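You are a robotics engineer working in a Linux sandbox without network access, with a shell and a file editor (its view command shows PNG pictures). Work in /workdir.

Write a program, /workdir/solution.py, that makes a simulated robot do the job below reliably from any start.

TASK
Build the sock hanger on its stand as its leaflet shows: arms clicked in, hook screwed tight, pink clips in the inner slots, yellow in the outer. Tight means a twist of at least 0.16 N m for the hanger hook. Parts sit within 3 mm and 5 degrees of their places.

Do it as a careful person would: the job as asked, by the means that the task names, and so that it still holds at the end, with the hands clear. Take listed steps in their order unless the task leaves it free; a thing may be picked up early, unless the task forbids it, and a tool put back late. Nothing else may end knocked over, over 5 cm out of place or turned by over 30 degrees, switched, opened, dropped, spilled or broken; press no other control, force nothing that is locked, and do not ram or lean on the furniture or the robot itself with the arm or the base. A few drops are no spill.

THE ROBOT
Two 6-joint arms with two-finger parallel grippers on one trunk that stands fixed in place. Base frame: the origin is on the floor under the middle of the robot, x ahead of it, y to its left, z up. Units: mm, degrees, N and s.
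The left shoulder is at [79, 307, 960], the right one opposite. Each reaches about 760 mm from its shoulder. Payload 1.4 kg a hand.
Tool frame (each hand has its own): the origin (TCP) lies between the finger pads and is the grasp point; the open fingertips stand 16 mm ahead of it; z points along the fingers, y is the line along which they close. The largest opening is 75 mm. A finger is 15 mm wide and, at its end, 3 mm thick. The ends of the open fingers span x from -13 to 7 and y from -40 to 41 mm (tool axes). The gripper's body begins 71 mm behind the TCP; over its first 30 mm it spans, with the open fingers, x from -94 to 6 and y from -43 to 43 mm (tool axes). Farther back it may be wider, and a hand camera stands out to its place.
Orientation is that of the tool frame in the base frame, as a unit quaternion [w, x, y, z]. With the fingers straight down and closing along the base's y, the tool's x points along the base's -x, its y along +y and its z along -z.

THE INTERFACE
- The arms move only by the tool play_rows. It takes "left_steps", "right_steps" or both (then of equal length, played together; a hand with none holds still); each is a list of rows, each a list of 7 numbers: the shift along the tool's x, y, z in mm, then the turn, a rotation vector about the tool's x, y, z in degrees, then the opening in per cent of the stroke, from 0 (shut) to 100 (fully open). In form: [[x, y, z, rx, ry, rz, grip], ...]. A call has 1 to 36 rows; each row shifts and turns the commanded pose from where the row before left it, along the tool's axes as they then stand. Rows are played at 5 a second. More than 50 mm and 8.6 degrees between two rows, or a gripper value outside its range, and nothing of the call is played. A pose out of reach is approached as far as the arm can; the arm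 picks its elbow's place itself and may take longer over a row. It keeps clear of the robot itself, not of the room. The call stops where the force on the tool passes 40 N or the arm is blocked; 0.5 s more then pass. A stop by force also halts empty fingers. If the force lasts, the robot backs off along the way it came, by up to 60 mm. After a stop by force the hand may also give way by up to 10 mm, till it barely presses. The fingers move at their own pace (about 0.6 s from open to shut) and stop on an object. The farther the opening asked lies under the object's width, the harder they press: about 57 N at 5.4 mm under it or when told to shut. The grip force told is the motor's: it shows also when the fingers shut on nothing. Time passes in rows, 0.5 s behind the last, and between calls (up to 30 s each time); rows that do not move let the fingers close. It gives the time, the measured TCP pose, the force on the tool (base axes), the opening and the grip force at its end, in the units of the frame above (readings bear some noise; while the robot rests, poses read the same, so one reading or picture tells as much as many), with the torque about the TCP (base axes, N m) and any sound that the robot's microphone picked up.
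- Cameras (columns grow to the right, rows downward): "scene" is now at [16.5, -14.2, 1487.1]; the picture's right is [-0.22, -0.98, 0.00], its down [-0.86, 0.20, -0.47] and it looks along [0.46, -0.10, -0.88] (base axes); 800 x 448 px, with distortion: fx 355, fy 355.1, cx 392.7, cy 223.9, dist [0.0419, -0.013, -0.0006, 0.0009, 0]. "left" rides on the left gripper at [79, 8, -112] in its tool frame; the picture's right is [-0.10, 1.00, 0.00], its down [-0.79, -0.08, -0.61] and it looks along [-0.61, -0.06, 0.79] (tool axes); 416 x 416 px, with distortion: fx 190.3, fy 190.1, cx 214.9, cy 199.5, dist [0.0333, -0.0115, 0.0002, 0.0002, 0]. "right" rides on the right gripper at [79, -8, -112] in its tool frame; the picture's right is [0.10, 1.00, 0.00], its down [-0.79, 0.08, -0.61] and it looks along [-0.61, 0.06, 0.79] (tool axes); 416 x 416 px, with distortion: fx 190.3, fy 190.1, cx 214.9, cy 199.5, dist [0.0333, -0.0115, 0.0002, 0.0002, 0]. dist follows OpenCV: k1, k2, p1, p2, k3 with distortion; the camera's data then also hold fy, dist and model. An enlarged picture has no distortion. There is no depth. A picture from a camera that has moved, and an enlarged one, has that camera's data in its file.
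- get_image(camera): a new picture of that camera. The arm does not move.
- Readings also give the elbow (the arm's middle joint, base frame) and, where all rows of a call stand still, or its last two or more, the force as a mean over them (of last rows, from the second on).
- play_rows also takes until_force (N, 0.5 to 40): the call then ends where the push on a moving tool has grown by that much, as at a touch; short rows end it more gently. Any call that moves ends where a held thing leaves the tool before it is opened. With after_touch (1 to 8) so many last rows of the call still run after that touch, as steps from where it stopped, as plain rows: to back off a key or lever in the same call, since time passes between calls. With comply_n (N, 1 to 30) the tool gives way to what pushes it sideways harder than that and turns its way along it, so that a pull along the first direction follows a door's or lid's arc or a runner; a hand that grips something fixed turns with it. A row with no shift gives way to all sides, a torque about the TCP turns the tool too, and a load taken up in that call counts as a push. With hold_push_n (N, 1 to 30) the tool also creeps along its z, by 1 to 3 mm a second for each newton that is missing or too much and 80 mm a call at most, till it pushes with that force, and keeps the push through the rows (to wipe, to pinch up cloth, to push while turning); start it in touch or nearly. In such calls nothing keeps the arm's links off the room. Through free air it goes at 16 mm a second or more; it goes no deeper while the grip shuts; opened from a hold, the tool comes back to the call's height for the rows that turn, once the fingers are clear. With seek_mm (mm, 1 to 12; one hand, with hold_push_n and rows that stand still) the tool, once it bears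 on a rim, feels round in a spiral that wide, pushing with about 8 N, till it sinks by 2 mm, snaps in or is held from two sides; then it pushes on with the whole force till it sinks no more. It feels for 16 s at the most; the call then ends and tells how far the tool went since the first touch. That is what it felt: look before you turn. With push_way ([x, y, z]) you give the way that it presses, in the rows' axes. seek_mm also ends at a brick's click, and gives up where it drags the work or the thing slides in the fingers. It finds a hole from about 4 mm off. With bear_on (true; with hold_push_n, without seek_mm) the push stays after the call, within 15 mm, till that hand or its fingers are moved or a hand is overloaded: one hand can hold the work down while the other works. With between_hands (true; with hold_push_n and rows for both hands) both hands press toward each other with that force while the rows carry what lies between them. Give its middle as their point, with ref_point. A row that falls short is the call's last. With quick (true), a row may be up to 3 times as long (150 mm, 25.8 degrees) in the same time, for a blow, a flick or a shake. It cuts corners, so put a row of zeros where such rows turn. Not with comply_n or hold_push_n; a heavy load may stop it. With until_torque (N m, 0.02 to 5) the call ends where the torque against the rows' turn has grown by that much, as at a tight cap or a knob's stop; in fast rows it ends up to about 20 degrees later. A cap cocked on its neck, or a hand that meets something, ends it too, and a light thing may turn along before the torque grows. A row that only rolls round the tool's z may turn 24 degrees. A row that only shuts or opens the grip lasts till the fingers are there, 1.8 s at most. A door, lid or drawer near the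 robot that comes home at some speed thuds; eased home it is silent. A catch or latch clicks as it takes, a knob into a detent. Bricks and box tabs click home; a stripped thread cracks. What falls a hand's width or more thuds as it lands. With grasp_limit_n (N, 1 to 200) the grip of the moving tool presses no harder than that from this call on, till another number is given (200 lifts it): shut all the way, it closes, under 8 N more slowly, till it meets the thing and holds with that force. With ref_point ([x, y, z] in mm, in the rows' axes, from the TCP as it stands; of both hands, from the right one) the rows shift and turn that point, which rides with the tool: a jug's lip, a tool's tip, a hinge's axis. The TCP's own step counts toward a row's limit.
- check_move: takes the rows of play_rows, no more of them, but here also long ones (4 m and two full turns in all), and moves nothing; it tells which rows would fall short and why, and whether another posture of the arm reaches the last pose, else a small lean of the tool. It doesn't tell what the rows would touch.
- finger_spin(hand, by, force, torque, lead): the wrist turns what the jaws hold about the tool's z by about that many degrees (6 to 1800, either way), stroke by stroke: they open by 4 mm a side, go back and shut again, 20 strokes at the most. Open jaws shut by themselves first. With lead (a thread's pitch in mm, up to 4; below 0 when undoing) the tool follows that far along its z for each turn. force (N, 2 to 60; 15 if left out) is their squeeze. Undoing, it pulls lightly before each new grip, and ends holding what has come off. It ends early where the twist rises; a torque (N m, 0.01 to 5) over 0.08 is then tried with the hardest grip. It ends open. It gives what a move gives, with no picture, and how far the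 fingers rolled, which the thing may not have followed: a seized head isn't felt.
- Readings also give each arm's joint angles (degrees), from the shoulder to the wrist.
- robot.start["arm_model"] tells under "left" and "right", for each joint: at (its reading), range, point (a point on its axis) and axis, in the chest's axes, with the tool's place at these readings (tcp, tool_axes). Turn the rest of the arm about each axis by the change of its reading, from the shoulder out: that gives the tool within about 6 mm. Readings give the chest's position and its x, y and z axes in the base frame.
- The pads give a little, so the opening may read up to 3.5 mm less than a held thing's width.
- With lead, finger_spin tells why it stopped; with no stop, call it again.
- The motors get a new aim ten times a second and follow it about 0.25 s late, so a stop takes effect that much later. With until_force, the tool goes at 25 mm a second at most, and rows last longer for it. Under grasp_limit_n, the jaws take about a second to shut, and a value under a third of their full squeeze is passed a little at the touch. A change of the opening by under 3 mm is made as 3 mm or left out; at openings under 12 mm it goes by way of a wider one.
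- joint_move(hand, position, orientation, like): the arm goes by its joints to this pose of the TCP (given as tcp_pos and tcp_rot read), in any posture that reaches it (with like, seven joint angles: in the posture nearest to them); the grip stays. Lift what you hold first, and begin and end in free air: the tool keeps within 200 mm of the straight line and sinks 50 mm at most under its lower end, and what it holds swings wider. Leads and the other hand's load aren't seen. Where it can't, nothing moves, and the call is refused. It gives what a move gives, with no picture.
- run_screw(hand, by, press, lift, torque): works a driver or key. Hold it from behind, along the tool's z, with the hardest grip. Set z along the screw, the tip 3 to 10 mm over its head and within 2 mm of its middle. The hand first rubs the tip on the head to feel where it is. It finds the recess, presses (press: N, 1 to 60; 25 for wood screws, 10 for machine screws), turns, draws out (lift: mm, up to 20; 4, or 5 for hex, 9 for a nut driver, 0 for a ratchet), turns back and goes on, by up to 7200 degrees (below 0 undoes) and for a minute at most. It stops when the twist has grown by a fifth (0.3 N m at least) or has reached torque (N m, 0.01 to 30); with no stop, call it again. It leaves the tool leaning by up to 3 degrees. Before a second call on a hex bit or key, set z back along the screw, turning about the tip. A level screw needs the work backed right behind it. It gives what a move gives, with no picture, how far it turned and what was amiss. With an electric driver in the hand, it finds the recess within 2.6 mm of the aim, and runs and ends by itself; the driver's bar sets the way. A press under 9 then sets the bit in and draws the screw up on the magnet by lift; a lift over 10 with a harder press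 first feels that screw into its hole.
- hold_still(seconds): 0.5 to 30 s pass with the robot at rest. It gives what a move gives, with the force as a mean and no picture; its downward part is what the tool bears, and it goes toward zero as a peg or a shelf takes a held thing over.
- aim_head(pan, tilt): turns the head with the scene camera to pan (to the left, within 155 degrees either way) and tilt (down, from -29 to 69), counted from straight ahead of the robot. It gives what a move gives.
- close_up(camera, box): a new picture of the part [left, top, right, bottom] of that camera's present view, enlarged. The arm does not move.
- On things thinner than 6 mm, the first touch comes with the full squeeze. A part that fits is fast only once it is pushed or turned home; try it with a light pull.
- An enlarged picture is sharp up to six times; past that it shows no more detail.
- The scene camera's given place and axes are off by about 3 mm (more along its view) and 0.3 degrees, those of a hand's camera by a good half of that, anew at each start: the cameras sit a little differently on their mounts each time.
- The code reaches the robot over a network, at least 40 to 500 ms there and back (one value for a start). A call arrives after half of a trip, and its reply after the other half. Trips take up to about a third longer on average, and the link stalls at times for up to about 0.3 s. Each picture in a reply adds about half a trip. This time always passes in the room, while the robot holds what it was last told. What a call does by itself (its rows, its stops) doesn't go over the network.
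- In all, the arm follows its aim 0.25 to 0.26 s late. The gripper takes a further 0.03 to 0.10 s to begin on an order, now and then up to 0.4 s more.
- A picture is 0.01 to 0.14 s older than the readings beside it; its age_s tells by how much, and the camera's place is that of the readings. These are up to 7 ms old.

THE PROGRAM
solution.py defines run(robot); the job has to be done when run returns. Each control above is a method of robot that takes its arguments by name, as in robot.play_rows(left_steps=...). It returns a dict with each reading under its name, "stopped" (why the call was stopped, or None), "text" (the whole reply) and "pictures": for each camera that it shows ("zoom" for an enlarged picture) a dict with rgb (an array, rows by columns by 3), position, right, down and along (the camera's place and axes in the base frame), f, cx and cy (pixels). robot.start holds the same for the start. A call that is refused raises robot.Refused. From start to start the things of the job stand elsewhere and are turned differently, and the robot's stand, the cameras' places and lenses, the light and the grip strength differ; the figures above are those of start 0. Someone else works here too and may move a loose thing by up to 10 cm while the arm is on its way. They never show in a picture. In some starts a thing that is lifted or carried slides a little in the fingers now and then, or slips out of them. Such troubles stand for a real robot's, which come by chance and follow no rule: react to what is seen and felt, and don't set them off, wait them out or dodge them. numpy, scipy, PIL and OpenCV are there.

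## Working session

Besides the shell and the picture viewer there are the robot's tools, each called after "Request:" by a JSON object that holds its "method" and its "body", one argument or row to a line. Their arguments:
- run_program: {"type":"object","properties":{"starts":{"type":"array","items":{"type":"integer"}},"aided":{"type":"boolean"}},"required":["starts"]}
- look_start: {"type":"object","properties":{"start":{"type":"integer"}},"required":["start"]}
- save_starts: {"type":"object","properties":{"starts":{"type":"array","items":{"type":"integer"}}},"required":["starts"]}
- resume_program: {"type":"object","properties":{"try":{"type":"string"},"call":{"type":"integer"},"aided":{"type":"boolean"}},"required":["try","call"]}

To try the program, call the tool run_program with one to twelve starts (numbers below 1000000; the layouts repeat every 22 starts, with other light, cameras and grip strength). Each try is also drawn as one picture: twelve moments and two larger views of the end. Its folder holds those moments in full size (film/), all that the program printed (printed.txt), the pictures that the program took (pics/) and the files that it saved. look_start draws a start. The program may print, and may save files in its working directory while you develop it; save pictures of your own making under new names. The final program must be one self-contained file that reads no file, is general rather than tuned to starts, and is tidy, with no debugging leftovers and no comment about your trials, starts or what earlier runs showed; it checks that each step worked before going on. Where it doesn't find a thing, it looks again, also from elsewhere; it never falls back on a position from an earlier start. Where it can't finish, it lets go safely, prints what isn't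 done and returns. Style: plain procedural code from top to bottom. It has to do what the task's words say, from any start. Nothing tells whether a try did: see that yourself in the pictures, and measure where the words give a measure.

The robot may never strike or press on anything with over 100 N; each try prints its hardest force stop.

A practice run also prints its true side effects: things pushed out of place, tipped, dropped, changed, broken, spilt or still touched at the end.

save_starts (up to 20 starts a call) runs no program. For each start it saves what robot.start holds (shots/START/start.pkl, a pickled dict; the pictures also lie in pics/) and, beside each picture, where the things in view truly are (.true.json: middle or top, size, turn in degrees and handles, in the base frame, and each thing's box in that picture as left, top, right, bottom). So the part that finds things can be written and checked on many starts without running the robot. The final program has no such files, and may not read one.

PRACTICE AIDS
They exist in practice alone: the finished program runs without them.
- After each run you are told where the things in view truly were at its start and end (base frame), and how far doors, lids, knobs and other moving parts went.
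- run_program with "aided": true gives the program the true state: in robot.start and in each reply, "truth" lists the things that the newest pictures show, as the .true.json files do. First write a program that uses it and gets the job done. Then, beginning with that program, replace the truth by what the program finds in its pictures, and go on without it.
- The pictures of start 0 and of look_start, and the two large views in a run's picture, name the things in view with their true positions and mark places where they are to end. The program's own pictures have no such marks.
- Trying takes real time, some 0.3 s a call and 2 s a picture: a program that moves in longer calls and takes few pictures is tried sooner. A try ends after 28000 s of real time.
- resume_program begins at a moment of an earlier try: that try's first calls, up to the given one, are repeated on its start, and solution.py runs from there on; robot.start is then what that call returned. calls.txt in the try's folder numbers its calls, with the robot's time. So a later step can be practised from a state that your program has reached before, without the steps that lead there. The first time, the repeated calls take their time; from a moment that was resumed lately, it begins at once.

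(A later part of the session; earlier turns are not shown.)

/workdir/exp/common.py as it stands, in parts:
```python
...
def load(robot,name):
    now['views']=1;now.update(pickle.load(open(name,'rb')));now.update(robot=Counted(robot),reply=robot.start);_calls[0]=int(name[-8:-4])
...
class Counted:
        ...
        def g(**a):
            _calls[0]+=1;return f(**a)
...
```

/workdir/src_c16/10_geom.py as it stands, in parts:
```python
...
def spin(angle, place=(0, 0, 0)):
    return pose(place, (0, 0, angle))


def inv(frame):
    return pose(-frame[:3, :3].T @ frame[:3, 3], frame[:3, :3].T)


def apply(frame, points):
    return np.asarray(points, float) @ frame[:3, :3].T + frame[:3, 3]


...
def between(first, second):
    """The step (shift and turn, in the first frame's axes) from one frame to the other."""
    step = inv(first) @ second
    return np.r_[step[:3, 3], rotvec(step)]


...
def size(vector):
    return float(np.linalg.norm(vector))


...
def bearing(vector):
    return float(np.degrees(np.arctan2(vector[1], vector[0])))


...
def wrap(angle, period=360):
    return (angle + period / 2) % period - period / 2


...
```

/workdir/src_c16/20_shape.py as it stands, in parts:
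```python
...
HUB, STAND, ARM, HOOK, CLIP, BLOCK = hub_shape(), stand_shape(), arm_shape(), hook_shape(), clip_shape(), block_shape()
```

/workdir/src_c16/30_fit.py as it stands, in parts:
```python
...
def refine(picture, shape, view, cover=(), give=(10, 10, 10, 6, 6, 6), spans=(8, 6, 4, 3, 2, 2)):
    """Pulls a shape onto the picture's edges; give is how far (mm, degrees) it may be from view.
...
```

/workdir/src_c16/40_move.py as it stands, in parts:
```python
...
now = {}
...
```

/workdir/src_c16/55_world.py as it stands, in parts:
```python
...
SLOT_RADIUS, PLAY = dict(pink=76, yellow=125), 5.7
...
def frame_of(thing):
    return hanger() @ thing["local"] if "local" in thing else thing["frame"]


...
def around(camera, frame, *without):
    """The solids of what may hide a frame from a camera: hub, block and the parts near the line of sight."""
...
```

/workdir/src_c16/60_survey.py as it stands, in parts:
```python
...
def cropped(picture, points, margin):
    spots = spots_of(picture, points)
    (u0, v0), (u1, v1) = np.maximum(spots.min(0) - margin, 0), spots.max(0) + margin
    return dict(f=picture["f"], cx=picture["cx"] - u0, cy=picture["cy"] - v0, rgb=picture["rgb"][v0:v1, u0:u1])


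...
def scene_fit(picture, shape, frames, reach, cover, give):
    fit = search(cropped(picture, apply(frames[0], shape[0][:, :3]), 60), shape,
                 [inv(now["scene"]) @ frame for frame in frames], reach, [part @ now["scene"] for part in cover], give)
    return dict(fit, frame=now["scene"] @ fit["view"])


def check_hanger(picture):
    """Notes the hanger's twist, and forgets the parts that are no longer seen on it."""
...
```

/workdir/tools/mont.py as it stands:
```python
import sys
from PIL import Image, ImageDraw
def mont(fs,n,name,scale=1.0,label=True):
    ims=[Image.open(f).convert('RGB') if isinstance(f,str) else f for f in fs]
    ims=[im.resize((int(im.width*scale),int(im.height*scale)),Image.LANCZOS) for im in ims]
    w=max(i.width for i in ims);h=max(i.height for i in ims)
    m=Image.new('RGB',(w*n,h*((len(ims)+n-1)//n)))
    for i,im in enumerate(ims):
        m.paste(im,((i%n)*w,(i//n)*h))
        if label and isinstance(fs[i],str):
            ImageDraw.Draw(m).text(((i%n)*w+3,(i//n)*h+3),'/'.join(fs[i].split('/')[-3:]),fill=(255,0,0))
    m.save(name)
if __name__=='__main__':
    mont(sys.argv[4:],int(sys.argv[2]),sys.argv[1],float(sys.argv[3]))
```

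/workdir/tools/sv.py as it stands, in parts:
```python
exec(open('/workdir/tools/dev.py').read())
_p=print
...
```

View /workdir/runs/056_start121/film.png

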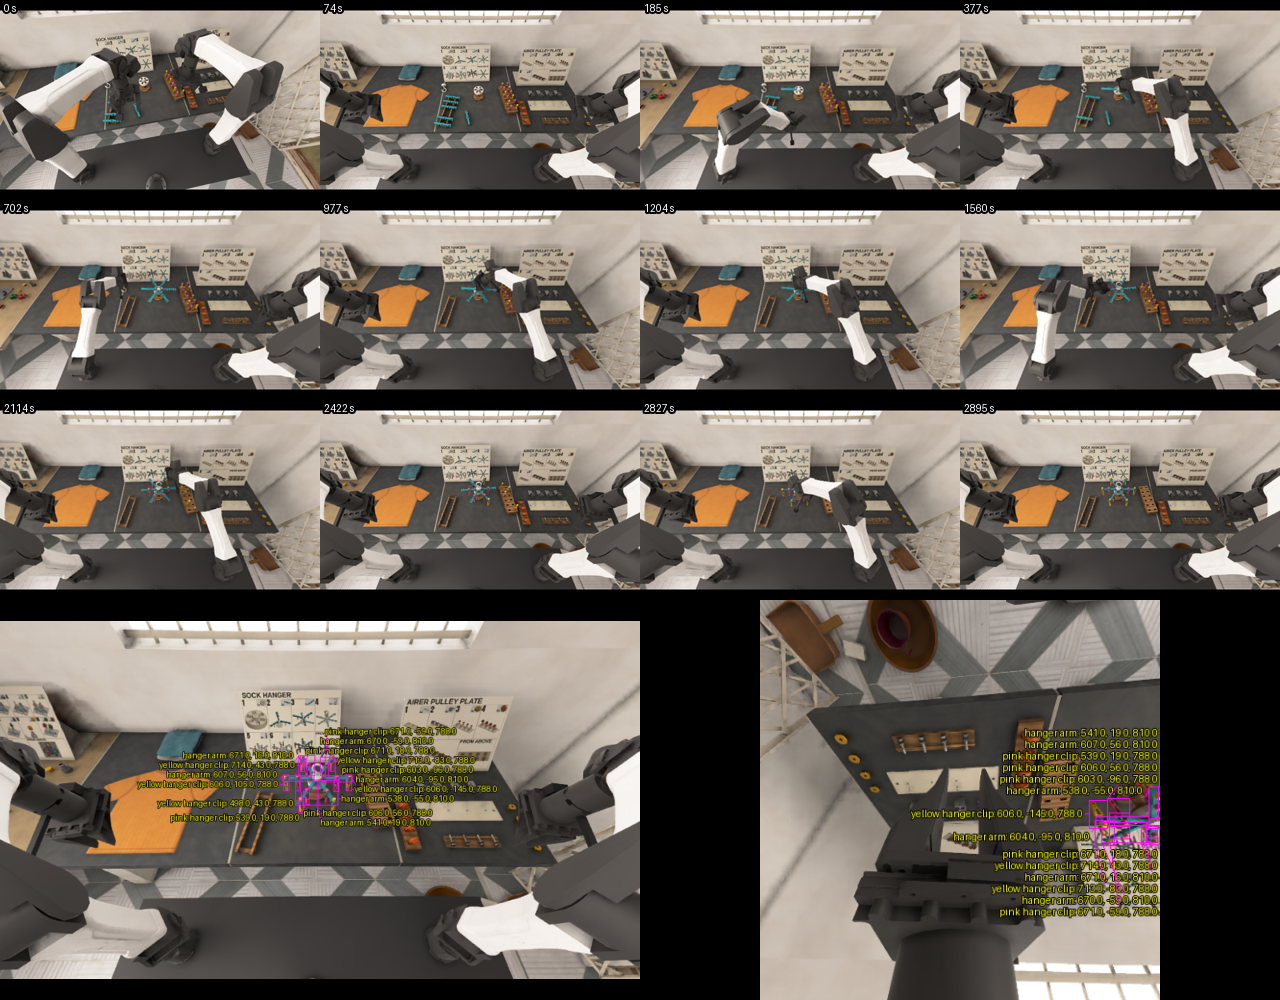

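```bash
cd /workdir; L=runs/056_start121/log.txt; sed -n 576,597p $L | cut -c1-170; grep -n "check ('pink', [24])" $L; sed -n 814,925p $L | grep -v '   check' | cut -c1-170
```

```text
1625.1 pink hole [ 593. -265.  802.] right -> slot ('pink', 2)   65 40 [0.1, 0.0, 0.0]
   way 7 [860, 896, 897, 896] 1.0
   fit 233 find r 0.89 150 [15.94 -0.32 -2.46 -0.33 12.12  0.04]
   fit 234 find r 0.71 165 [13.99 -0.21 -1.73  0.21 12.49 -0.02]
   fit 235 in_hand r 0.79 272 [-0.02  0.83  0.16  0.82 -0.28 -0.03]
   held pink 0.81 267 [-0.03  1.46 -0.05  0.78 -0.27 -2.02]
   way 102 [860, 940, 943, 943, 959] 9.0
   fit 236 in_hand r 0.69 303 [ 0.25 -1.13  0.31 -0.5  -0.05  0.01]
   fit 237 in_hand r 0.79 303 [  0.47  -5.43   1.39 -27.51  -0.99   0.15]
   held pink 0.82 305 [ 0.2  -1.51  0.49 -0.32 -0.1   2.01]
   fit 238 see_slot r 0.93 383 [ 0.38 -2.55 -0.94 -1.26 -0.37 -1.11]
   fit 239 in_hand r 0.76 166 [-0.19  0.43 -0.18 -0.07 -0.02  0.01]
   held pink 0.76 166 [-0.19  0.43 -0.18 -0.07 -0.02  0.01]
   fit 240 see_slot r 0.9 385 [ 1.06 -1.44 -0.96 -0.49 -0.15  0.97]
   settle 4 [ 1.34  0.24  0.6  -0.03  0.02  0.06] 39
   fit 241 see_slot r 0.9 384 [ 0.48 -0.96 -0.5  -0.56 -0.12  0.96]
   fit 242 see_slot r 0.89 342 [-0.59 -1.39  0.35 -0.17 -0.1  -0.27]
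short -4.3 4.7
   fit 243 see_slot r 0.91 352 [ 0.4  -1.57  0.22 -0.64 -0.11  0.72]
   fit 244 into_slot r 0.82 316 [ 0.15 -0.5   0.93 -1.44 -0.26  1.22]
seat [ 0.17 -0.82  1.12 -1.21 -0.09  3.22] -0.8 0.82 300 4.4
--- call 855 real 1526
648:   check ('pink', 2) 0.73 229 [ 0.64  0.3   0.33 -0.18  0.56  1.93]
649:   check ('pink', 4) 0.89 257 [-0.62  0.86  0.39 -0.98  0.35 -1.35]
865:   check ('pink', 2) 0.74 229 [ 0.42  0.47  0.31 -0.3   0.78  1.47]
866:   check ('pink', 4) 0.9 273 [-0.34  0.24  0.18 -1.06  0.35 -0.25]
891:   check ('pink', 2) 0.74 229 [ 0.41  0.51  0.31 -0.28  0.79  1.66]
892:   check ('pink', 4) 0.88 274 [-0.32  0.15  0.17 -1.15  0.48  0.03]
1045:   check ('pink', 2) 0.77 219 [-0.39  0.97  0.15 -0.48  0.7  -3.05]
1046:   check ('pink', 4) 0.92 263 [-0.15 -1.08 -0.26 -1.15  0.31 -1.96]
1077:   check ('pink', 2) 0.9 239 [-0.44  1.07  0.23 -0.68  0.82 -3.71]
1078:   check ('pink', 4) 0.87 266 [-0.23 -0.81 -0.7  -1.1   0.26 -2.34]
2273.1 yellow slot [708.  61. 819.] left -> slot ('yellow', 3) via  0 80 [3.6, 3.5, 10.5, 3.5, 3.7]
   way 3 [858, 865] 1.0
   fit 348 find l 0.76 245 [ 1.94  2.36  0.52 -7.42  1.13 -0.1 ]
   fit 349 find l 0.77 261 [-0.35 -0.53 -0.77  7.05 -1.43  0.07]
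   fit 350 see_slot l 0.86 339 [-1.4  -2.01  0.51  0.28 -0.4   1.83]
out 13.5 0.7
   fit 351 see_slot l 0.92 345 [-1.22 -2.39  0.23  0.23 -0.43  1.5 ]
out -2.1 1.0
   fit 352 in_hand l 0.77 296 [-0.2  -2.78  1.8  -0.27  0.02 -0.02]
   held yellow 0.77 296 [-0.2  -2.78  1.8  -0.27  0.02 -0.02]
   way 145 [911, 945, 964, 962, 962, 964, 944, 927] 8.0
   fit 353 in_hand l 0.7 300 [ 0.05  0.49 -0.27  0.31 -0.21 -0.  ]
   held yellow 0.77 278 [ 0.02  0.47 -0.16  1.68 -0.35 -1.99]
   fit 354 see_slot l 0.86 329 [-1.58  1.63  0.54 -0.26  0.38  3.32]
   fit 355 in_hand l 0.76 281 [ 0.18  0.15 -0.32 -1.21  0.25  0.04]
   held yellow 0.78 299 [ 0.16  0.25 -0.32 -1.9   0.33  2.04]
   fit 356 see_slot l 0.79 301 [-2.38  1.81  1.34 -0.    0.15  0.07]
   fit 357 see_slot l 0.9 318 [-4.41  0.05  1.32 -0.23  0.05 -0.03]
   fit 358 see_slot l 0.84 360 [-4.94 -0.39  0.57 -0.1   0.02  5.32]
short 10.7 9.8
   fit 359 in_hand l 0.76 270 [-0.01  0.16 -0.14 -0.69  0.03 -0.01]
   held yellow 0.76 270 [-0.01  0.16 -0.14 -0.69  0.03 -0.01]
   fit 360 see_slot l 0.89 338 [-4.29  0.18  1.76 -0.4   0.06  1.78]
   fit 361 see_slot l 0.88 304 [-2.93  0.88  1.29 -0.15  0.18 -0.71]
   fit 362 see_slot l 0.92 364 [-4.01  0.99  0.83 -0.38  0.06  0.54]
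short 2.2 7.8
   fit 363 see_slot l 0.91 367 [-2.42  1.64  0.83 -0.32  0.03  0.11]
short 1.8 8.5
   fit 364 see_slot l 0.93 373 [-2.09  1.86  0.95 -0.3   0.06  0.29]
short 2.0 9.4
   fit 365 see_slot l 0.88 278 [-1.5   1.33  1.37 -0.4   0.11 -0.19]
   fit 366 into_slot l 0.48 223 [-0.76 -1.68  0.29 -3.62 -1.74 -0.72]
seat [-0.79 -2.27  0.6  -4.26 -1.68 -2.73] -1.8 0.54 214 6.1
--- call 1234 real 2219
2359.2 yellow slot [506. -86. 818.] right -> slot ('yellow', 2)   41 30 [3.2, 0.0, 0.0, 0.0, 0.0]
   way 9 [853, 913, 913, 910, 907, 906, 907, 913, 993] 1.0
   way 8 [1011, 932, 918, 922, 923, 920, 914] 1.0
   fit 367 find r 0.53 277 [ 1.42 -0.12  0.56 -1.06 -0.5  -0.01]
Setback: the yellow part is not where it was seen
   way 6 [896, 921, 926, 927, 925, 918, 976] 0.0
   leaflet 0.92 726 [-18.43  -3.68   2.45   0.     0.    -0.67]
   lying scene block [465 131] 0.44 0.95 [ 571. -249.  718.] [-0.01 -0.    1.  ]
survey [] 4 built 14 twist 5.5
leaflet 59.6 [0. 0. 0.]
block 50.0 [0. 0. 0.]
--- call 1250 real 2249
2388.7 yellow slot [506. -85. 818.] left -> slot ('yellow', 2)   -9 35 [3.2, 0.0, 0.0, 0.0, 0.0]
   way 8 [1010, 932, 925, 935, 938, 932, 920, 872] 1.0
   fit 368 find l 0.48 245 [-1.28  0.77  1.11 -0.61 -1.46 -0.01]
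Setback: the yellow part is not where it was seen
   way 6 [898, 930, 941, 945, 941, 928, 958] 0.0
   leaflet 0.93 726 [-18.45  -3.67   2.45   0.     0.    -0.66]
   lying scene block [465 131] 0.43 0.94 [ 571. -249.  718.] [0.01 0.   1.  ]
survey [] 4 built 14 twist 5.5
leaflet 59.6 [0. 0. 0.]
block 50.0 [0. 0. 0.]
--- call 1265 real 2277
2421.5 yellow slot [506. -85. 818.] left -> slot ('yellow', 2)   11 35 [3.2, 0.0, 0.0, 0.0, 0.0]
   way 8 [1009, 932, 922, 931, 932, 928, 919, 872] 1.0
   fit 369 find l 0.57 333 [ 0.43  1.03  1.17  0.68 -0.49 -0.02]
   fit 370 find l 0.54 341 [ 0.11  1.18 -0.03 -0.11 -0.07 -0.02]
   fit 371 see_slot l 0.85 362 [ 0.61  0.83  0.61 -0.34  0.2  -2.61]
out 18.0 -1.8
   fit 372 see_slot l 0.81 317 [-2.78 -0.77  0.89  0.5   0.92 -1.67]
out 0.6 -3.4
   play#1277 out_of_slot  l t 2458.1 [477.1  -42.73 918.22]  F [-0.4  0.1 -2.9] op 11.4  ['heard: pop']
   fit 373 in_hand l 0.45 325 [ 0.05 -0.36  1.98  0.37  0.07 -0.02]
   held yellow 0.75 338 [ -1.7   -1.37   1.25  -0.12   0.22 -24.02]
   way 116 [918, 953, 951, 951, 953, 916] 24.0
   fit 374 in_hand l 0.83 337 [-0.32 -0.43 -0.28 -0.07 -0.12 -0.03]
   held yellow 0.83 337 [-0.32 -0.43 -0.28 -0.07 -0.12 -0.03]
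   fit 375 see_slot l 0.83 405 [-1.2  -2.79 -0.51 -0.43  0.8   3.59]
   fit 376 in_hand l 0.88 264 [-0.24 -0.55 -0.29  0.25 -0.03 -0.03]
   held yellow 0.88 264 [-0.24 -0.55 -0.29  0.25 -0.03 -0.03]
   fit 377 see_slot l 0.82 386 [-1.52 -1.37 -1.64 -0.68  0.01  1.89]
   fit 378 see_slot l 0.84 384 [-1.52 -1.71 -1.89 -0.85 -0.03  0.86]
   fit 379 see_slot l 0.89 330 [-0.96  0.05 -0.92 -0.42 -0.07  0.2 ]
short -1.6 5.9
   fit 380 see_slot l 0.85 331 [-1.37 -3.38 -1.32 -0.66 -0.2   0.06]
   fit 381 into_slot l 0.85 333 [ 0.04  1.69  1.31  1.8  -0.46 -1.04]
seat [ 0.04  1.69  1.31  1.8  -0.46 -1.04] -1.7 0.85 333 4.5
--- call 1300 real 2328
```

```bash
cd /workdir; ls runs/056_start121/film runs/056_start121/pics | head -40; ls runs/056_start121/pics | wc -l; tail -3 runs/056_start121/calls.txt; ls runs/056_start121/pano*; grep -l -r 'turned' runs/056_start121 | head; df -h . | tail -1
```

```text
runs/056_start121/film:
00_0s.png
01_74s.png
02_185s.png
03_377s.png
04_702s.png
05_977s.png
06_1204s.png
07_1560s.png
08_2114s.png
09_2422s.png
10_2827s.png
11_2895s.png

runs/056_start121/pics:
000_left.json
000_left.png
000_right.json
000_right.png
000_scene.json
000_scene.png
002_zoom.json
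002_zoom.png
006_zoom.json
006_zoom.png
010_scene.json
010_scene.png
011_zoom.json
011_zoom.png
013_zoom.json
013_zoom.png
015_zoom.json
015_zoom.png
017_zoom.json
017_zoom.png
020_zoom.json
020_zoom.png
022_zoom.json
022_zoom.png
025_zoom.json
1148
1511 2893.1 s close_up
1512 2893.7 s close_up
1513 2894.4 s close_up
runs/056_start121/pano0051.jpg
runs/056_start121/pano0107.jpg
runs/056_start121/pano0128.jpg
runs/056_start121/pano0343.jpg
runs/056_start121/pano0679.jpg
runs/056_start121/pano0718.jpg
runs/056_start121/pano0937.jpg
runs/056_start121/pano1250.jpg
runs/056_start121/pano1265.jpg
runs/056_start121/pano1489.jpg
runs/056_start121/pano1513.jpg
runs/056_start121/solution.py
/dev/vda        252G   38G   44G  47% /
```

```bash
cd /workdir; cat > tools/truth056.py <<'E'
T={
112:"671,-32,-150 605,54,-92 540,-108,-151 714,-131,-30 604,6,-90 713,-6,-147 606,-147,-89 498,-133,-150 671,-108,-29 497,-9,-29",
113:"555,55,-91 447,-82,30 490,-58,30 556,104,-91 621,19,32 555,-145,-90 556,-96,-90 663,43,-150 490,17,-28 663,-82,-31",
114:"504,55,-90 399,-85,-149 438,16,-28 505,104,-91 441,-60,-148 396,39,-29 572,-56,-30 612,44,-149 571,20,-149 615,-80,-29",
115:"671,19,-149 713,44,-151 604,56,-91 713,-82,-31 672,-58,-29 605,104,-87 606,-96,-90 607,-144,-90 540,17,-29 497,43,-29",
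116:"505,6,-89 506,-196,-91 506,-147,-91 398,-132,29 439,-33,-29 397,-9,-30 572,-108,-31 614,-132,-30 572,-32,-149 613,-8,-151",
117:"622,116,17 669,129,17 567,169,-105 636,8,-45 603,44,-43 579,216,-105 494,149,-47 427,63,17 475,75,15 517,-25,-105",
118:"506,-197,-91 398,-57,-31 440,-82,148 505,-244,-89 505,-43,-89 613,-182,-31 571,-81,29 397,-182,-150 571,-158,-31 505,5,-89",
119:"622,-32,28 557,54,-90 490,-31,-30 448,-7,-31 490,-108,29 664,-133,-32 556,6,-90 556,-195,-90 556,-147,-89 664,-8,-151",
120:"539,-197,104 400,-90,164 447,-102,164 640,-156,164 501,-50,105 431,-210,-137 465,-176,43 488,-2,-73 575,-70,-134 552,-244,-76",
121:"671,18,-152 714,43,32 603,-96,-94 498,43,-32 606,56,-91 713,-83,-29 539,19,-37 606,105,-91 671,-59,-30 606,-145,-91",
128:"671,-31,-150 497,-132,30 540,-108,-151 605,55,-91 605,6,-91 497,-8,-30 605,-146,-91 714,-132,-31 671,-107,-31 604,-194,-91",
131:"670,-108,-31 713,-8,-150 671,-33,-151 712,-133,-31 539,-33,-30 607,55,-92 605,-147,-90 606,-194,-90 540,-108,-150 497,-8,-30"}
T={k:[tuple(map(float,c.split(','))) for c in v.split()] for k,v in T.items()}
E
cat > tools/yaw.py <<'E'
exec(open('/workdir/tools/dev.py').read());exec(open('/workdir/tools/truth056.py').read())
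_p=print;print=lambda *a:0
out=[];ims=[]
for s in T:
    f=sorted(glob.glob(f'/workdir/runs/056_start{s}/sv*.pkl'))[-1]
    now.clear();now.update(pickle.load(open(f,'rb')))
    P=dict(now['pano'],rgb=cv2.imread(f.replace('/sv0','/pano0').replace('/sv1','/pano1')[:-3]+'jpg')[:,:,::-1].copy())
    check_hanger(P)
    for th in list(now['built'].values()):
        if th['kind'] not in SLOT_RADIUS:continue
        fr=frame_of(th);d=[size(np.array(t[:2])-fr[:2,3]) for t in T[s]]
        tr=wrap(T[s][int(np.argmin(d))][2]-bearing(fr[:3,0]),180) if min(d)<20 else np.nan
        cover=around('scene',fr,th)
        seen=scene_fit(P,CLIP,[fr],2,cover,(1.5,1.5,1,1,1,3))
        pic=cropped(P,apply(fr,CLIP[0][:,:3]),60);cov=[c@now['scene'] for c in cover]
        base=seen['view']@spin(-between(fr,seen['frame'])[5])
        turns=np.arange(-24,25,2)
        fits=[refine(pic,CLIP,base@spin(t),cov,(1.5,1.5,1,1,1,0.1),(3,2,2)) for t in turns]
        sh=np.array([g['share'] for g in fits]);near=np.exp(-(turns[:,None]-turns)**2/8);sm=near@sh/near.sum(1)
        free=[refine(pic,CLIP,base@spin(t),cov,(1.5,1.5,1,1,1,20),(3,2,2,2,2)) for t in (-8,0,8)]
        fy=[between(base,g['view'])[5] for g in free]
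        sd=np.sqrt(np.linalg.inv(seen['info']+np.diag([1/1.5**2]*2+[1]*3+[1e-4]))[5,5])
        _p(s,th['name'][0][0],th['name'][1],'true %5.1f fit %5.1f scan %3d (%.2f %.2f) free'%(tr,between(fr,seen['frame'])[5],turns[sm.argmax()],sm.max(),sm[12]),np.round(fy),'n',seen['count'],'sd %.1f'%sd)
E
python3 tools/yaw.py
```

```text
112 p 0 true  -0.4 fit   0.8 scan   4 (0.88 0.87) free [-11.   1.   1.] n 234 sd 1.8
112 p 5 true   0.6 fit   2.1 scan   8 (0.85 0.74) free [6. 9. 7.] n 172 sd 2.7
112 p 1 true  -0.4 fit  -0.3 scan  -2 (0.90 0.90) free [-0. -0. -0.] n 232 sd 2.3
112 p 2 true   nan fit   0.5 scan   0 (0.77 0.77) free [1. 1. 1.] n 228 sd 1.7
112 p 4 true   0.6 fit  -1.8 scan  -6 (0.91 0.89) free [-5. -4.  1.] n 253 sd 2.4
112 p 3 true  -1.4 fit  -0.3 scan   0 (0.94 0.94) free [-1. -1. -0.] n 266 sd 1.5
112 y 0 true   2.6 fit   1.7 scan   8 (0.88 0.81) free [-15.   4.   4.] n 267 sd 1.8
112 y 5 true  -0.4 fit   3.3 scan   6 (0.93 0.86) free [5. 6. 6.] n 216 sd 1.8
112 y 1 true  -2.4 fit  -1.0 scan   0 (0.95 0.95) free [-5. -2. -2.] n 266 sd 2.3
112 y 4 true   nan fit   0.0 scan  -6 (0.91 0.90) free [-0. -0.  0.] n 275 sd 1.9
112 y 2 true   0.6 fit   0.9 scan   0 (0.89 0.89) free [1. 1. 1.] n 285 sd 1.4
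112 y 3 true  -0.4 fit   0.1 scan   0 (0.94 0.94) free [0. 0. 0.] n 282 sd 1.4
113 p 0 true   2.0 fit   3.3 scan   6 (0.86 0.81) free [-6.  5.  5.] n 241 sd 1.8
113 p 5 true   nan fit   1.8 scan  10 (0.81 0.80) free [ 1.  6. 11.] n 197 sd 2.6
113 p 1 true  -1.0 fit  -0.0 scan  -2 (0.93 0.93) free [-0. -0.  0.] n 250 sd 2.3
113 p 2 true   2.0 fit   1.6 scan   0 (0.82 0.82) free [2. 3. 3.] n 244 sd 1.8
113 p 4 true  -0.0 fit   0.3 scan  -2 (0.93 0.93) free [-3.  1.  1.] n 245 sd 2.5
113 p 3 true  -0.0 fit   0.8 scan   0 (0.90 0.90) free [1. 1. 1.] n 263 sd 1.5
113 y 0 true  -0.0 fit   2.1 scan   2 (0.92 0.92) free [3. 3. 3.] n 259 sd 1.7
113 y 5 true  -1.0 fit   1.1 scan  10 (0.87 0.79) free [9. 9. 9.] n 217 sd 2.5
113 y 1 true  -1.0 fit  -0.4 scan   4 (0.88 0.87) free [-1. -1. -1.] n 236 sd 2.4
113 y 2 true   nan fit   0.7 scan   0 (0.85 0.85) free [1. 1. 1.] n 278 sd 1.6
113 y 4 true  -0.0 fit   1.2 scan  -2 (0.88 0.87) free [2. 2. 2.] n 265 sd 2.2
113 y 3 true  -0.0 fit   0.4 scan   0 (0.89 0.89) free [1. 1. 1.] n 282 sd 1.5
114 p 0 true   0.0 fit   2.0 scan   2 (0.89 0.89) free [2. 2. 2.] n 254 sd 1.5
114 p 5 true  -1.0 fit   2.0 scan   8 (0.86 0.77) free [10. 10.  5.] n 196 sd 2.7
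114 p 1 true  -1.0 fit   0.6 scan   0 (0.91 0.91) free [1. 2. 2.] n 259 sd 2.5
114 p 3 true   1.0 fit   1.5 scan   2 (0.91 0.91) free [2. 2. 2.] n 242 sd 1.4
114 p 4 true   nan fit   0.3 scan   0 (0.90 0.90) free [0. 1. 0.] n 240 sd 2.5
114 p 2 true   1.0 fit   0.4 scan   0 (0.83 0.83) free [0. 0. 1.] n 239 sd 1.6
114 y 0 true   0.0 fit   1.3 scan   2 (0.90 0.90) free [-9.  2.  2.] n 260 sd 1.5
114 y 5 true   0.0 fit   3.4 scan   8 (0.86 0.75) free [7. 6. 8.] n 221 sd 2.1
114 y 1 true  -2.0 fit  -0.6 scan   2 (0.89 0.88) free [-1. -1.  2.] n 231 sd 2.4
114 y 2 true   0.0 fit   0.5 scan   0 (0.86 0.86) free [0. 0. 0.] n 272 sd 1.4
114 y 4 true   nan fit   1.2 scan   0 (0.90 0.90) free [2. 2. 2.] n 262 sd 1.8
114 y 3 true   0.0 fit   0.5 scan   2 (0.90 0.89) free [1. 1. 1.] n 266 sd 1.4
115 p 0 true   0.5 fit   1.5 scan   2 (0.88 0.87) free [2. 2. 2.] n 218 sd 1.7
115 p 5 true   0.5 fit   1.5 scan  10 (0.86 0.76) free [7. 7. 7.] n 184 sd 2.6
115 p 1 true  -1.5 fit   0.0 scan  -2 (0.92 0.91) free [-0.  0.  0.] n 266 sd 2.1
115 p 2 true   0.5 fit   1.6 scan   0 (0.83 0.83) free [2. 2. 2.] n 246 sd 1.6
115 p 4 true  -0.5 fit  -1.3 scan  -4 (0.89 0.88) free [-3. -0.  0.] n 261 sd 2.4
115 p 3 true   nan fit   1.4 scan   2 (0.91 0.91) free [2. 2. 2.] n 267 sd 1.5
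115 y 0 true  -1.5 fit   1.1 scan   2 (0.91 0.89) free [-14.   2.   2.] n 274 sd 1.6
115 y 5 true  -1.5 fit   1.5 scan   6 (0.84 0.75) free [4. 6. 7.] n 235 sd 2.1
115 y 1 true   2.5 fit   1.8 scan   6 (0.90 0.88) free [5. 5. 6.] n 263 sd 2.3
115 y 2 true   0.5 fit   1.9 scan   2 (0.88 0.87) free [2. 2. 3.] n 292 sd 1.4
115 y 4 true  -0.5 fit   0.8 scan  -4 (0.88 0.86) free [2. 3. 3.] n 263 sd 2.3
115 y 3 true   nan fit   1.6 scan   0 (0.93 0.93) free [2. 2. 2.] n 290 sd 1.4
116 p 0 true   1.1 fit   2.1 scan   4 (0.90 0.89) free [-10.   3.   3.] n 267 sd 1.4
116 p 1 true   1.1 fit   0.6 scan   2 (0.92 0.91) free [1. 1. 1.] n 275 sd 2.0
116 p 5 true  -0.9 fit   1.8 scan   6 (0.90 0.84) free [7. 7. 3.] n 177 sd 2.3
116 p 3 true   nan fit   0.2 scan   0 (0.93 0.93) free [0. 0. 0.] n 263 sd 1.3
116 p 2 true   1.1 fit   0.5 scan   0 (0.88 0.88) free [1. 1. 1.] n 228 sd 1.3
116 p 4 true  -0.9 fit  -1.0 scan  -4 (0.89 0.88) free [-3. -3.  1.] n 261 sd 2.3
116 y 0 true  -0.9 fit   0.4 scan   2 (0.90 0.90) free [-14.   1.   1.] n 258 sd 1.5
116 y 1 true   nan fit   0.6 scan   0 (0.92 0.92) free [1. 1. 1.] n 247 sd 1.9
116 y 5 true   0.1 fit   3.2 scan   6 (0.86 0.78) free [4. 4. 4.] n 187 sd 1.8
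116 y 2 true   0.1 fit   0.2 scan   0 (0.89 0.89) free [0. 0. 0.] n 268 sd 1.2
116 y 3 true  -0.9 fit  -0.2 scan   0 (0.92 0.92) free [-0. -0. -0.] n 265 sd 1.3
116 y 4 true  -0.9 fit  -0.2 scan  -4 (0.90 0.89) free [-1. -0. -0.] n 265 sd 1.7
117 p 0 true   1.8 fit  -0.2 scan  -6 (0.79 0.79) free [-5. -4. -4.] n 118 sd 5.5
117 p 5 true   1.8 fit  -0.7 scan   2 (0.86 0.86) free [-1. -1. -1.] n 283 sd 2.1
117 p 1 true  -0.2 fit   0.9 scan   2 (0.88 0.88) free [1. 2. 2.] n 290 sd 2.1
117 p 2 true  -2.2 fit   0.5 scan  -4 (0.84 0.81) free [1. 1. 1.] n 282 sd 2.5
117 p 3 true  -0.2 fit  -0.1 scan  18 (0.87 0.85) free [-9. -0.  3.] n 86 sd 12.9
117 p 4 true   nan fit   0.8 scan   2 (0.91 0.90) free [2. 4. 4.] n 273 sd 2.8
117 y 0 true   1.8 fit  -0.1 scan -10 (0.89 0.86) free [-9. -8. -4.] n 111 sd 6.8
117 y 5 true  -0.2 fit  -1.2 scan  -4 (0.93 0.92) free [-2. -2. -2.] n 289 sd 1.9
117 y 1 true  -0.2 fit   1.1 scan   2 (0.91 0.91) free [1. 2. 2.] n 295 sd 1.8
117 y 2 true   nan fit   1.5 scan   4 (0.84 0.82) free [3. 3. 3.] n 263 sd 2.3
117 y 3 true   1.8 fit   2.3 scan   2 (0.85 0.84) free [-14.   4.   3.] n 215 sd 1.8
117 y 4 true  -0.2 fit  -0.2 scan   4 (0.92 0.91) free [-0. -0.  3.] n 232 sd 2.8
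118 p 0 true  -0.1 fit   0.7 scan   0 (0.94 0.94) free [1. 1. 1.] n 281 sd 1.3
118 p 3 true   nan fit   1.5 scan   2 (0.94 0.92) free [2. 2. 2.] n 253 sd 1.3
118 p 1 true   1.9 fit   0.5 scan   6 (0.89 0.88) free [1. 1. 1.] n 248 sd 2.0
118 p 4 true  -0.1 fit   0.1 scan   0 (0.91 0.91) free [-0.  0.  0.] n 266 sd 1.8
118 p 5 true  -0.1 fit   1.6 scan   4 (0.83 0.80) free [4. 4. 4.] n 121 sd 3.0
118 p 2 true  -1.1 fit   0.8 scan  -2 (0.84 0.82) free [-1. -1.  2.] n 186 sd 1.6
118 y 0 true   nan fit   3.3 scan   4 (0.93 0.91) free [4. 4. 4.] n 279 sd 1.3
118 y 1 true   1.9 fit   0.6 scan   4 (0.88 0.87) free [1. 1. 1.] n 249 sd 2.0
118 y 5 true  -0.1 fit  -0.3 scan  18 (0.85 0.84) free [-1. -3. 12.] n 159 sd 2.4
118 y 4 true   1.9 fit   0.5 scan   0 (0.89 0.89) free [1. 1. 1.] n 273 sd 1.6
118 y 2 true  -0.1 fit   1.7 scan   0 (0.87 0.87) free [-0.  5.  5.] n 232 sd 1.5
118 y 3 true   0.9 fit   0.4 scan   2 (0.90 0.90) free [0. 0. 1.] n 263 sd 1.3
119 p 0 true  -1.3 fit   0.6 scan   0 (0.85 0.85) free [1. 1. 1.] n 278 sd 1.5
119 p 5 true   nan fit   2.0 scan   6 (0.84 0.77) free [4. 8. 4.] n 182 sd 2.7
119 p 1 true   0.7 fit  -0.1 scan  -2 (0.90 0.89) free [-1. -0. -1.] n 248 sd 2.3
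119 p 4 true   1.7 fit   2.0 scan   0 (0.89 0.89) free [3. 3. 4.] n 255 sd 2.3
119 p 2 true   0.7 fit   1.1 scan   0 (0.83 0.83) free [1. 1. 3.] n 226 sd 1.8
119 p 3 true  -0.3 fit   0.3 scan   0 (0.94 0.94) free [0. 0. 0.] n 270 sd 1.4
119 y 0 true  -0.3 fit   1.3 scan   2 (0.91 0.91) free [2. 2. 2.] n 276 sd 1.5
119 y 5 true  -1.3 fit   3.0 scan   6 (0.90 0.82) free [3. 6. 4.] n 213 sd 2.2
119 y 1 true   0.7 fit   0.9 scan   2 (0.93 0.92) free [2. 3. 3.] n 263 sd 2.5
119 y 4 true   0.7 fit   1.1 scan   0 (0.89 0.89) free [2. 2. 2.] n 266 sd 2.2
119 y 2 true  -0.3 fit  -0.2 scan   0 (0.89 0.89) free [-0. -0. -0.] n 283 sd 1.3
119 y 3 true   nan fit  -0.2 scan   0 (0.91 0.91) free [-0. -0. -0.] n 289 sd 1.4
120 p 0 true   1.9 fit   1.7 scan   2 (0.95 0.95) free [2. 2. 2.] n 300 sd 1.6
120 p 5 true   nan fit   0.0 scan  14 (0.81 0.80) free [-9.  1. 10.] n 76 sd 80.8
120 p 1 true   0.9 fit   1.3 scan   2 (0.92 0.91) free [3. 3. 3.] n 259 sd 2.3
120 p 2 true  -0.1 fit   0.0 scan   8 (0.88 0.87) free [-12.   4.   7.] n 81 sd 68.2
120 p 3 true  -1.1 fit  -1.2 scan  -2 (0.90 0.89) free [-2. -2. -2.] n 259 sd 2.2
120 p 4 true  -0.1 fit   0.8 scan   2 (0.91 0.90) free [1. 1. 1.] n 279 sd 1.9
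120 y 0 true   nan fit   0.9 scan   0 (0.95 0.95) free [1. 1. 1.] n 283 sd 1.6
120 y 5 true  -0.1 fit   0.0 scan -22 (0.88 0.88) free [-8.  0.  9.] n 72 sd 79.7
120 y 1 true   2.9 fit   1.4 scan   0 (0.90 0.90) free [3. 3. 3.] n 275 sd 2.1
120 y 4 true  -0.1 fit   1.0 scan   2 (0.86 0.86) free [1. 1. 1.] n 276 sd 1.7
120 y 2 true  -0.1 fit  -2.9 scan  10 (0.88 0.83) free [-4. -4.  8.] n 206 sd 1.7
120 y 3 true  -1.1 fit  -0.0 scan   2 (0.90 0.89) free [-1. -0.  5.] n 246 sd 2.4
121 p 0 true  -2.0 fit   1.4 scan   0 (0.89 0.89) free [2. 2. 2.] n 208 sd 1.8
121 p 1 true  -1.0 fit   0.3 scan   0 (0.92 0.92) free [1. 1. 1.] n 252 sd 2.2
121 p 5 true  -0.0 fit   2.7 scan  10 (0.78 0.72) free [12. 12. 12.] n 207 sd 3.0
121 p 2 true  -7.0 fit  -3.7 scan  -6 (0.87 0.80) free [-6. -5. -5.] n 239 sd 1.8
121 p 4 true  -4.0 fit  -2.2 scan   0 (0.86 0.86) free [-5. -5. -5.] n 268 sd 2.4
121 p 3 true   nan fit   1.2 scan   2 (0.89 0.89) free [2. 2. 2.] n 277 sd 1.5
121 y 5 true   1.0 fit   4.1 scan  10 (0.90 0.80) free [10. 10. 10.] n 233 sd 2.6
121 y 2 true  -2.0 fit  -0.1 scan  -2 (0.88 0.87) free [-1. -0. -0.] n 290 sd 1.6
121 y 0 true   2.0 fit   3.2 scan   4 (0.90 0.88) free [5. 5. 5.] n 266 sd 1.8
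121 y 1 true  -1.0 fit   0.0 scan   4 (0.93 0.90) free [0. 0. 2.] n 255 sd 2.2
121 y 4 true  -1.0 fit   1.0 scan  -6 (0.85 0.84) free [3. 3. 3.] n 275 sd 2.7
121 y 3 true   nan fit  -0.8 scan  -2 (0.92 0.92) free [-1. -1. -1.] n 298 sd 1.4
128 p 0 true   0.4 fit   2.0 scan   2 (0.87 0.85) free [3. 3. 3.] n 250 sd 1.8
128 p 1 true  -0.6 fit  -0.7 scan  -6 (0.89 0.86) free [-2. -2. -2.] n 260 sd 2.3
128 p 5 true  -0.6 fit   1.8 scan   6 (0.82 0.70) free [5. 8. 5.] n 165 sd 3.1
128 p 2 true   nan fit   1.1 scan  -2 (0.78 0.77) free [2. 2. 2.] n 235 sd 1.9
128 p 4 true  -0.6 fit   0.8 scan  -2 (0.86 0.86) free [2. 2. 2.] n 268 sd 2.4
128 p 3 true  -0.6 fit   0.2 scan   0 (0.94 0.94) free [0. 0. 0.] n 270 sd 1.5
128 y 0 true   nan fit   1.4 scan   4 (0.89 0.86) free [2. 2. 2.] n 288 sd 1.7
128 y 5 true  -0.6 fit   1.2 scan   0 (0.83 0.83) free [ 2.  2. 10.] n 224 sd 1.9
128 y 1 true  -0.6 fit   0.1 scan  -2 (0.94 0.94) free [-0.  0.  0.] n 253 sd 2.4
128 y 4 true  -0.6 fit   0.5 scan  -4 (0.86 0.86) free [1. 1. 1.] n 288 sd 1.9
128 y 2 true   0.4 fit   1.2 scan   6 (0.82 0.81) free [0. 2. 4.] n 283 sd 1.7
128 y 3 true   0.4 fit   0.8 scan   2 (0.91 0.90) free [1. 1. 1.] n 300 sd 1.4
131 p 0 true  -0.6 fit   0.8 scan   2 (0.92 0.92) free [1. 1. 1.] n 221 sd 1.4
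131 p 5 true  -0.6 fit   3.1 scan   8 (0.89 0.77) free [6. 8. 6.] n 162 sd 2.5
131 p 1 true   nan fit   0.5 scan  -2 (0.93 0.92) free [0. 1. 1.] n 258 sd 1.8
131 p 2 true   0.4 fit   1.3 scan   0 (0.81 0.81) free [2. 2. 2.] n 248 sd 1.6
131 p 3 true   0.4 fit   0.2 scan   0 (0.94 0.94) free [0. 0. 0.] n 273 sd 1.3
131 p 4 true   0.4 fit   0.4 scan  -4 (0.91 0.90) free [-3.  1.  2.] n 277 sd 2.1
131 y 0 true   0.4 fit   1.4 scan   0 (0.89 0.89) free [2. 2. 2.] n 283 sd 1.4
131 y 5 true  -0.6 fit   2.4 scan   6 (0.84 0.77) free [6. 5. 5.] n 217 sd 1.9
131 y 1 true  -1.6 fit   0.2 scan   4 (0.90 0.89) free [-0.  0.  4.] n 252 sd 2.2
131 y 2 true   0.4 fit   0.5 scan   2 (0.86 0.86) free [1. 1. 1.] n 290 sd 1.2
131 y 4 true   0.4 fit   0.7 scan   0 (0.85 0.85) free [1. 1. 1.] n 257 sd 2.0
131 y 3 true   nan fit   1.2 scan   2 (0.92 0.92) free [1. 1. 1.] n 288 sd 1.3
```

```bash
cd /workdir; grep -h -o "heard: [a-z ,]*" runs/*/log.txt | sort | uniq -c; grep -n "pop" runs/*/log.txt | cut -c1-200; grep -n "check ('arm', 3)" runs/056_start121/log.txt; grep -n "check ('arm', [014])" runs/056_start121/log.txt | tail -9
```

```text
      7 heard: pop
      1 heard: pop, thud
    582 heard: snap
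     30 heard: thud
      3 heard: thud, thud
      1 heard: thud, thud, thud
      1 heard: thud, thud, thud, thud
runs/029_start3/log.txt:251:   play#597 screw_tight  r t 952.3 [543.12 -21.06 828.55]  F [-18.   -8.4  19. ] op 66.0  ['heard: pop']
runs/033_start1/log.txt:66:   play#219 travel  l t 282.8 [309.62 292.01 881.57]  F [3.1 0.2 0. ] op 10.7  ['heard: pop, thud']
runs/042_start24/log.txt:495:   play#844 travel  r t 1306.7 [ 661.41 -137.66  913.68]  F [3.2 1.  1.7] op 11.5  ['heard: pop']
runs/046_start48/log.txt:78:   play#183 release  l t 288.6 [534.48 -11.16 829.82]  F [-2.2  1.2  0.9] op 19.9  ['heard: pop']
runs/046_start53/log.txt:251:   play#476 screw_tight  r t 862.8 [554.4  -79.6  833.71]  F [-5.5 -1.2 -0.6] op 36.0 stopped in row 5 (right hand): the torque grew by the amount asked; the commanded pos
runs/049_start58/log.txt:408:   play#660 release  l t 1070.0 [544.57 181.55 760.73]  F [ 5.6 -2.9 -4.2] op 30.2  ['the left forearm leant on something, up to 15 N', 'heard: pop']
runs/056_start120/log.txt:222:   play#354 into_pocket  r t 652.1 [ 496.98 -148.55  827.59]  F [ 1.2  0.8 -4.5] op 10.9  ['heard: pop']
runs/056_start121/log.txt:909:   play#1277 out_of_slot  l t 2458.1 [477.1  -42.73 918.22]  F [-0.4  0.1 -2.9] op 11.4  ['heard: pop']
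219:   check ('arm', 3) 0.96 503 [-0.37  0.1   0.15  0.42  0.18  0.12]
463:   check ('arm', 3) 0.94 481 [-0.18  0.29  0.12  0.38  0.25  0.12]
495:   check ('arm', 3) 0.95 486 [-0.39  0.12  0.1   0.43  0.23  0.11]
640:   check ('arm', 3) 0.88 488 [ 0.03  0.27  0.08  0.48 -0.02  0.06]
856:   check ('arm', 3) 0.8 488 [-0.08  0.34  0.08  0.57  0.04  0.05]
882:   check ('arm', 3) 0.81 488 [-0.11  0.36  0.08  0.58  0.03  0.04]
1037:   check ('arm', 3) 0.82 488 [-0.08  0.89  0.26  0.48  0.1  -1.4 ]
1069:   check ('arm', 3) 0.84 480 [-0.46  0.64  0.31  0.33  0.18 -1.34]
880:   check ('arm', 1) 0.92 405 [ 0.48 -0.22  0.73 -0.74 -0.21 -0.29]
883:   check ('arm', 0) 0.88 414 [ 0.5  -0.28  0.48 -0.17  0.12 -0.07]
884:   check ('arm', 4) 0.88 487 [ 0.31  0.45  0.19  0.5  -0.29 -0.02]
1035:   check ('arm', 1) 0.85 405 [ 0.51 -0.45  0.39 -0.53 -0.48  0.05]
1038:   check ('arm', 0) 0.81 414 [ 0.52 -0.09  0.46 -0.04  0.06 -0.08]
1039:   check ('arm', 4) 0.79 475 [ 0.28  0.17  0.65  0.58 -0.07  0.2 ]
1067:   check ('arm', 1) 0.83 380 [ 0.85 -0.75  0.38 -0.3  -0.05 -0.18]
1070:   check ('arm', 0) 0.78 401 [ 0.81 -0.15  0.24 -0.2   0.    0.12]
1071:   check ('arm', 4) 0.83 451 [ 0.04  0.65  0.3   0.25 -0.05  0.19]
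```

```bash
cd /workdir; python3 - <<'E'
import sys;sys.path.insert(0,'tools')
from mont import mont
from PIL import Image
ims=[Image.open(f'runs/056_start121/fit{n:03d}.jpg').resize((420,420)) for n in (353,355,359,366,367,368,369,371,372,373,374,375)]
mont(ims,4,'/tmp/a.png',1)
E
```

```text
(no output)
```

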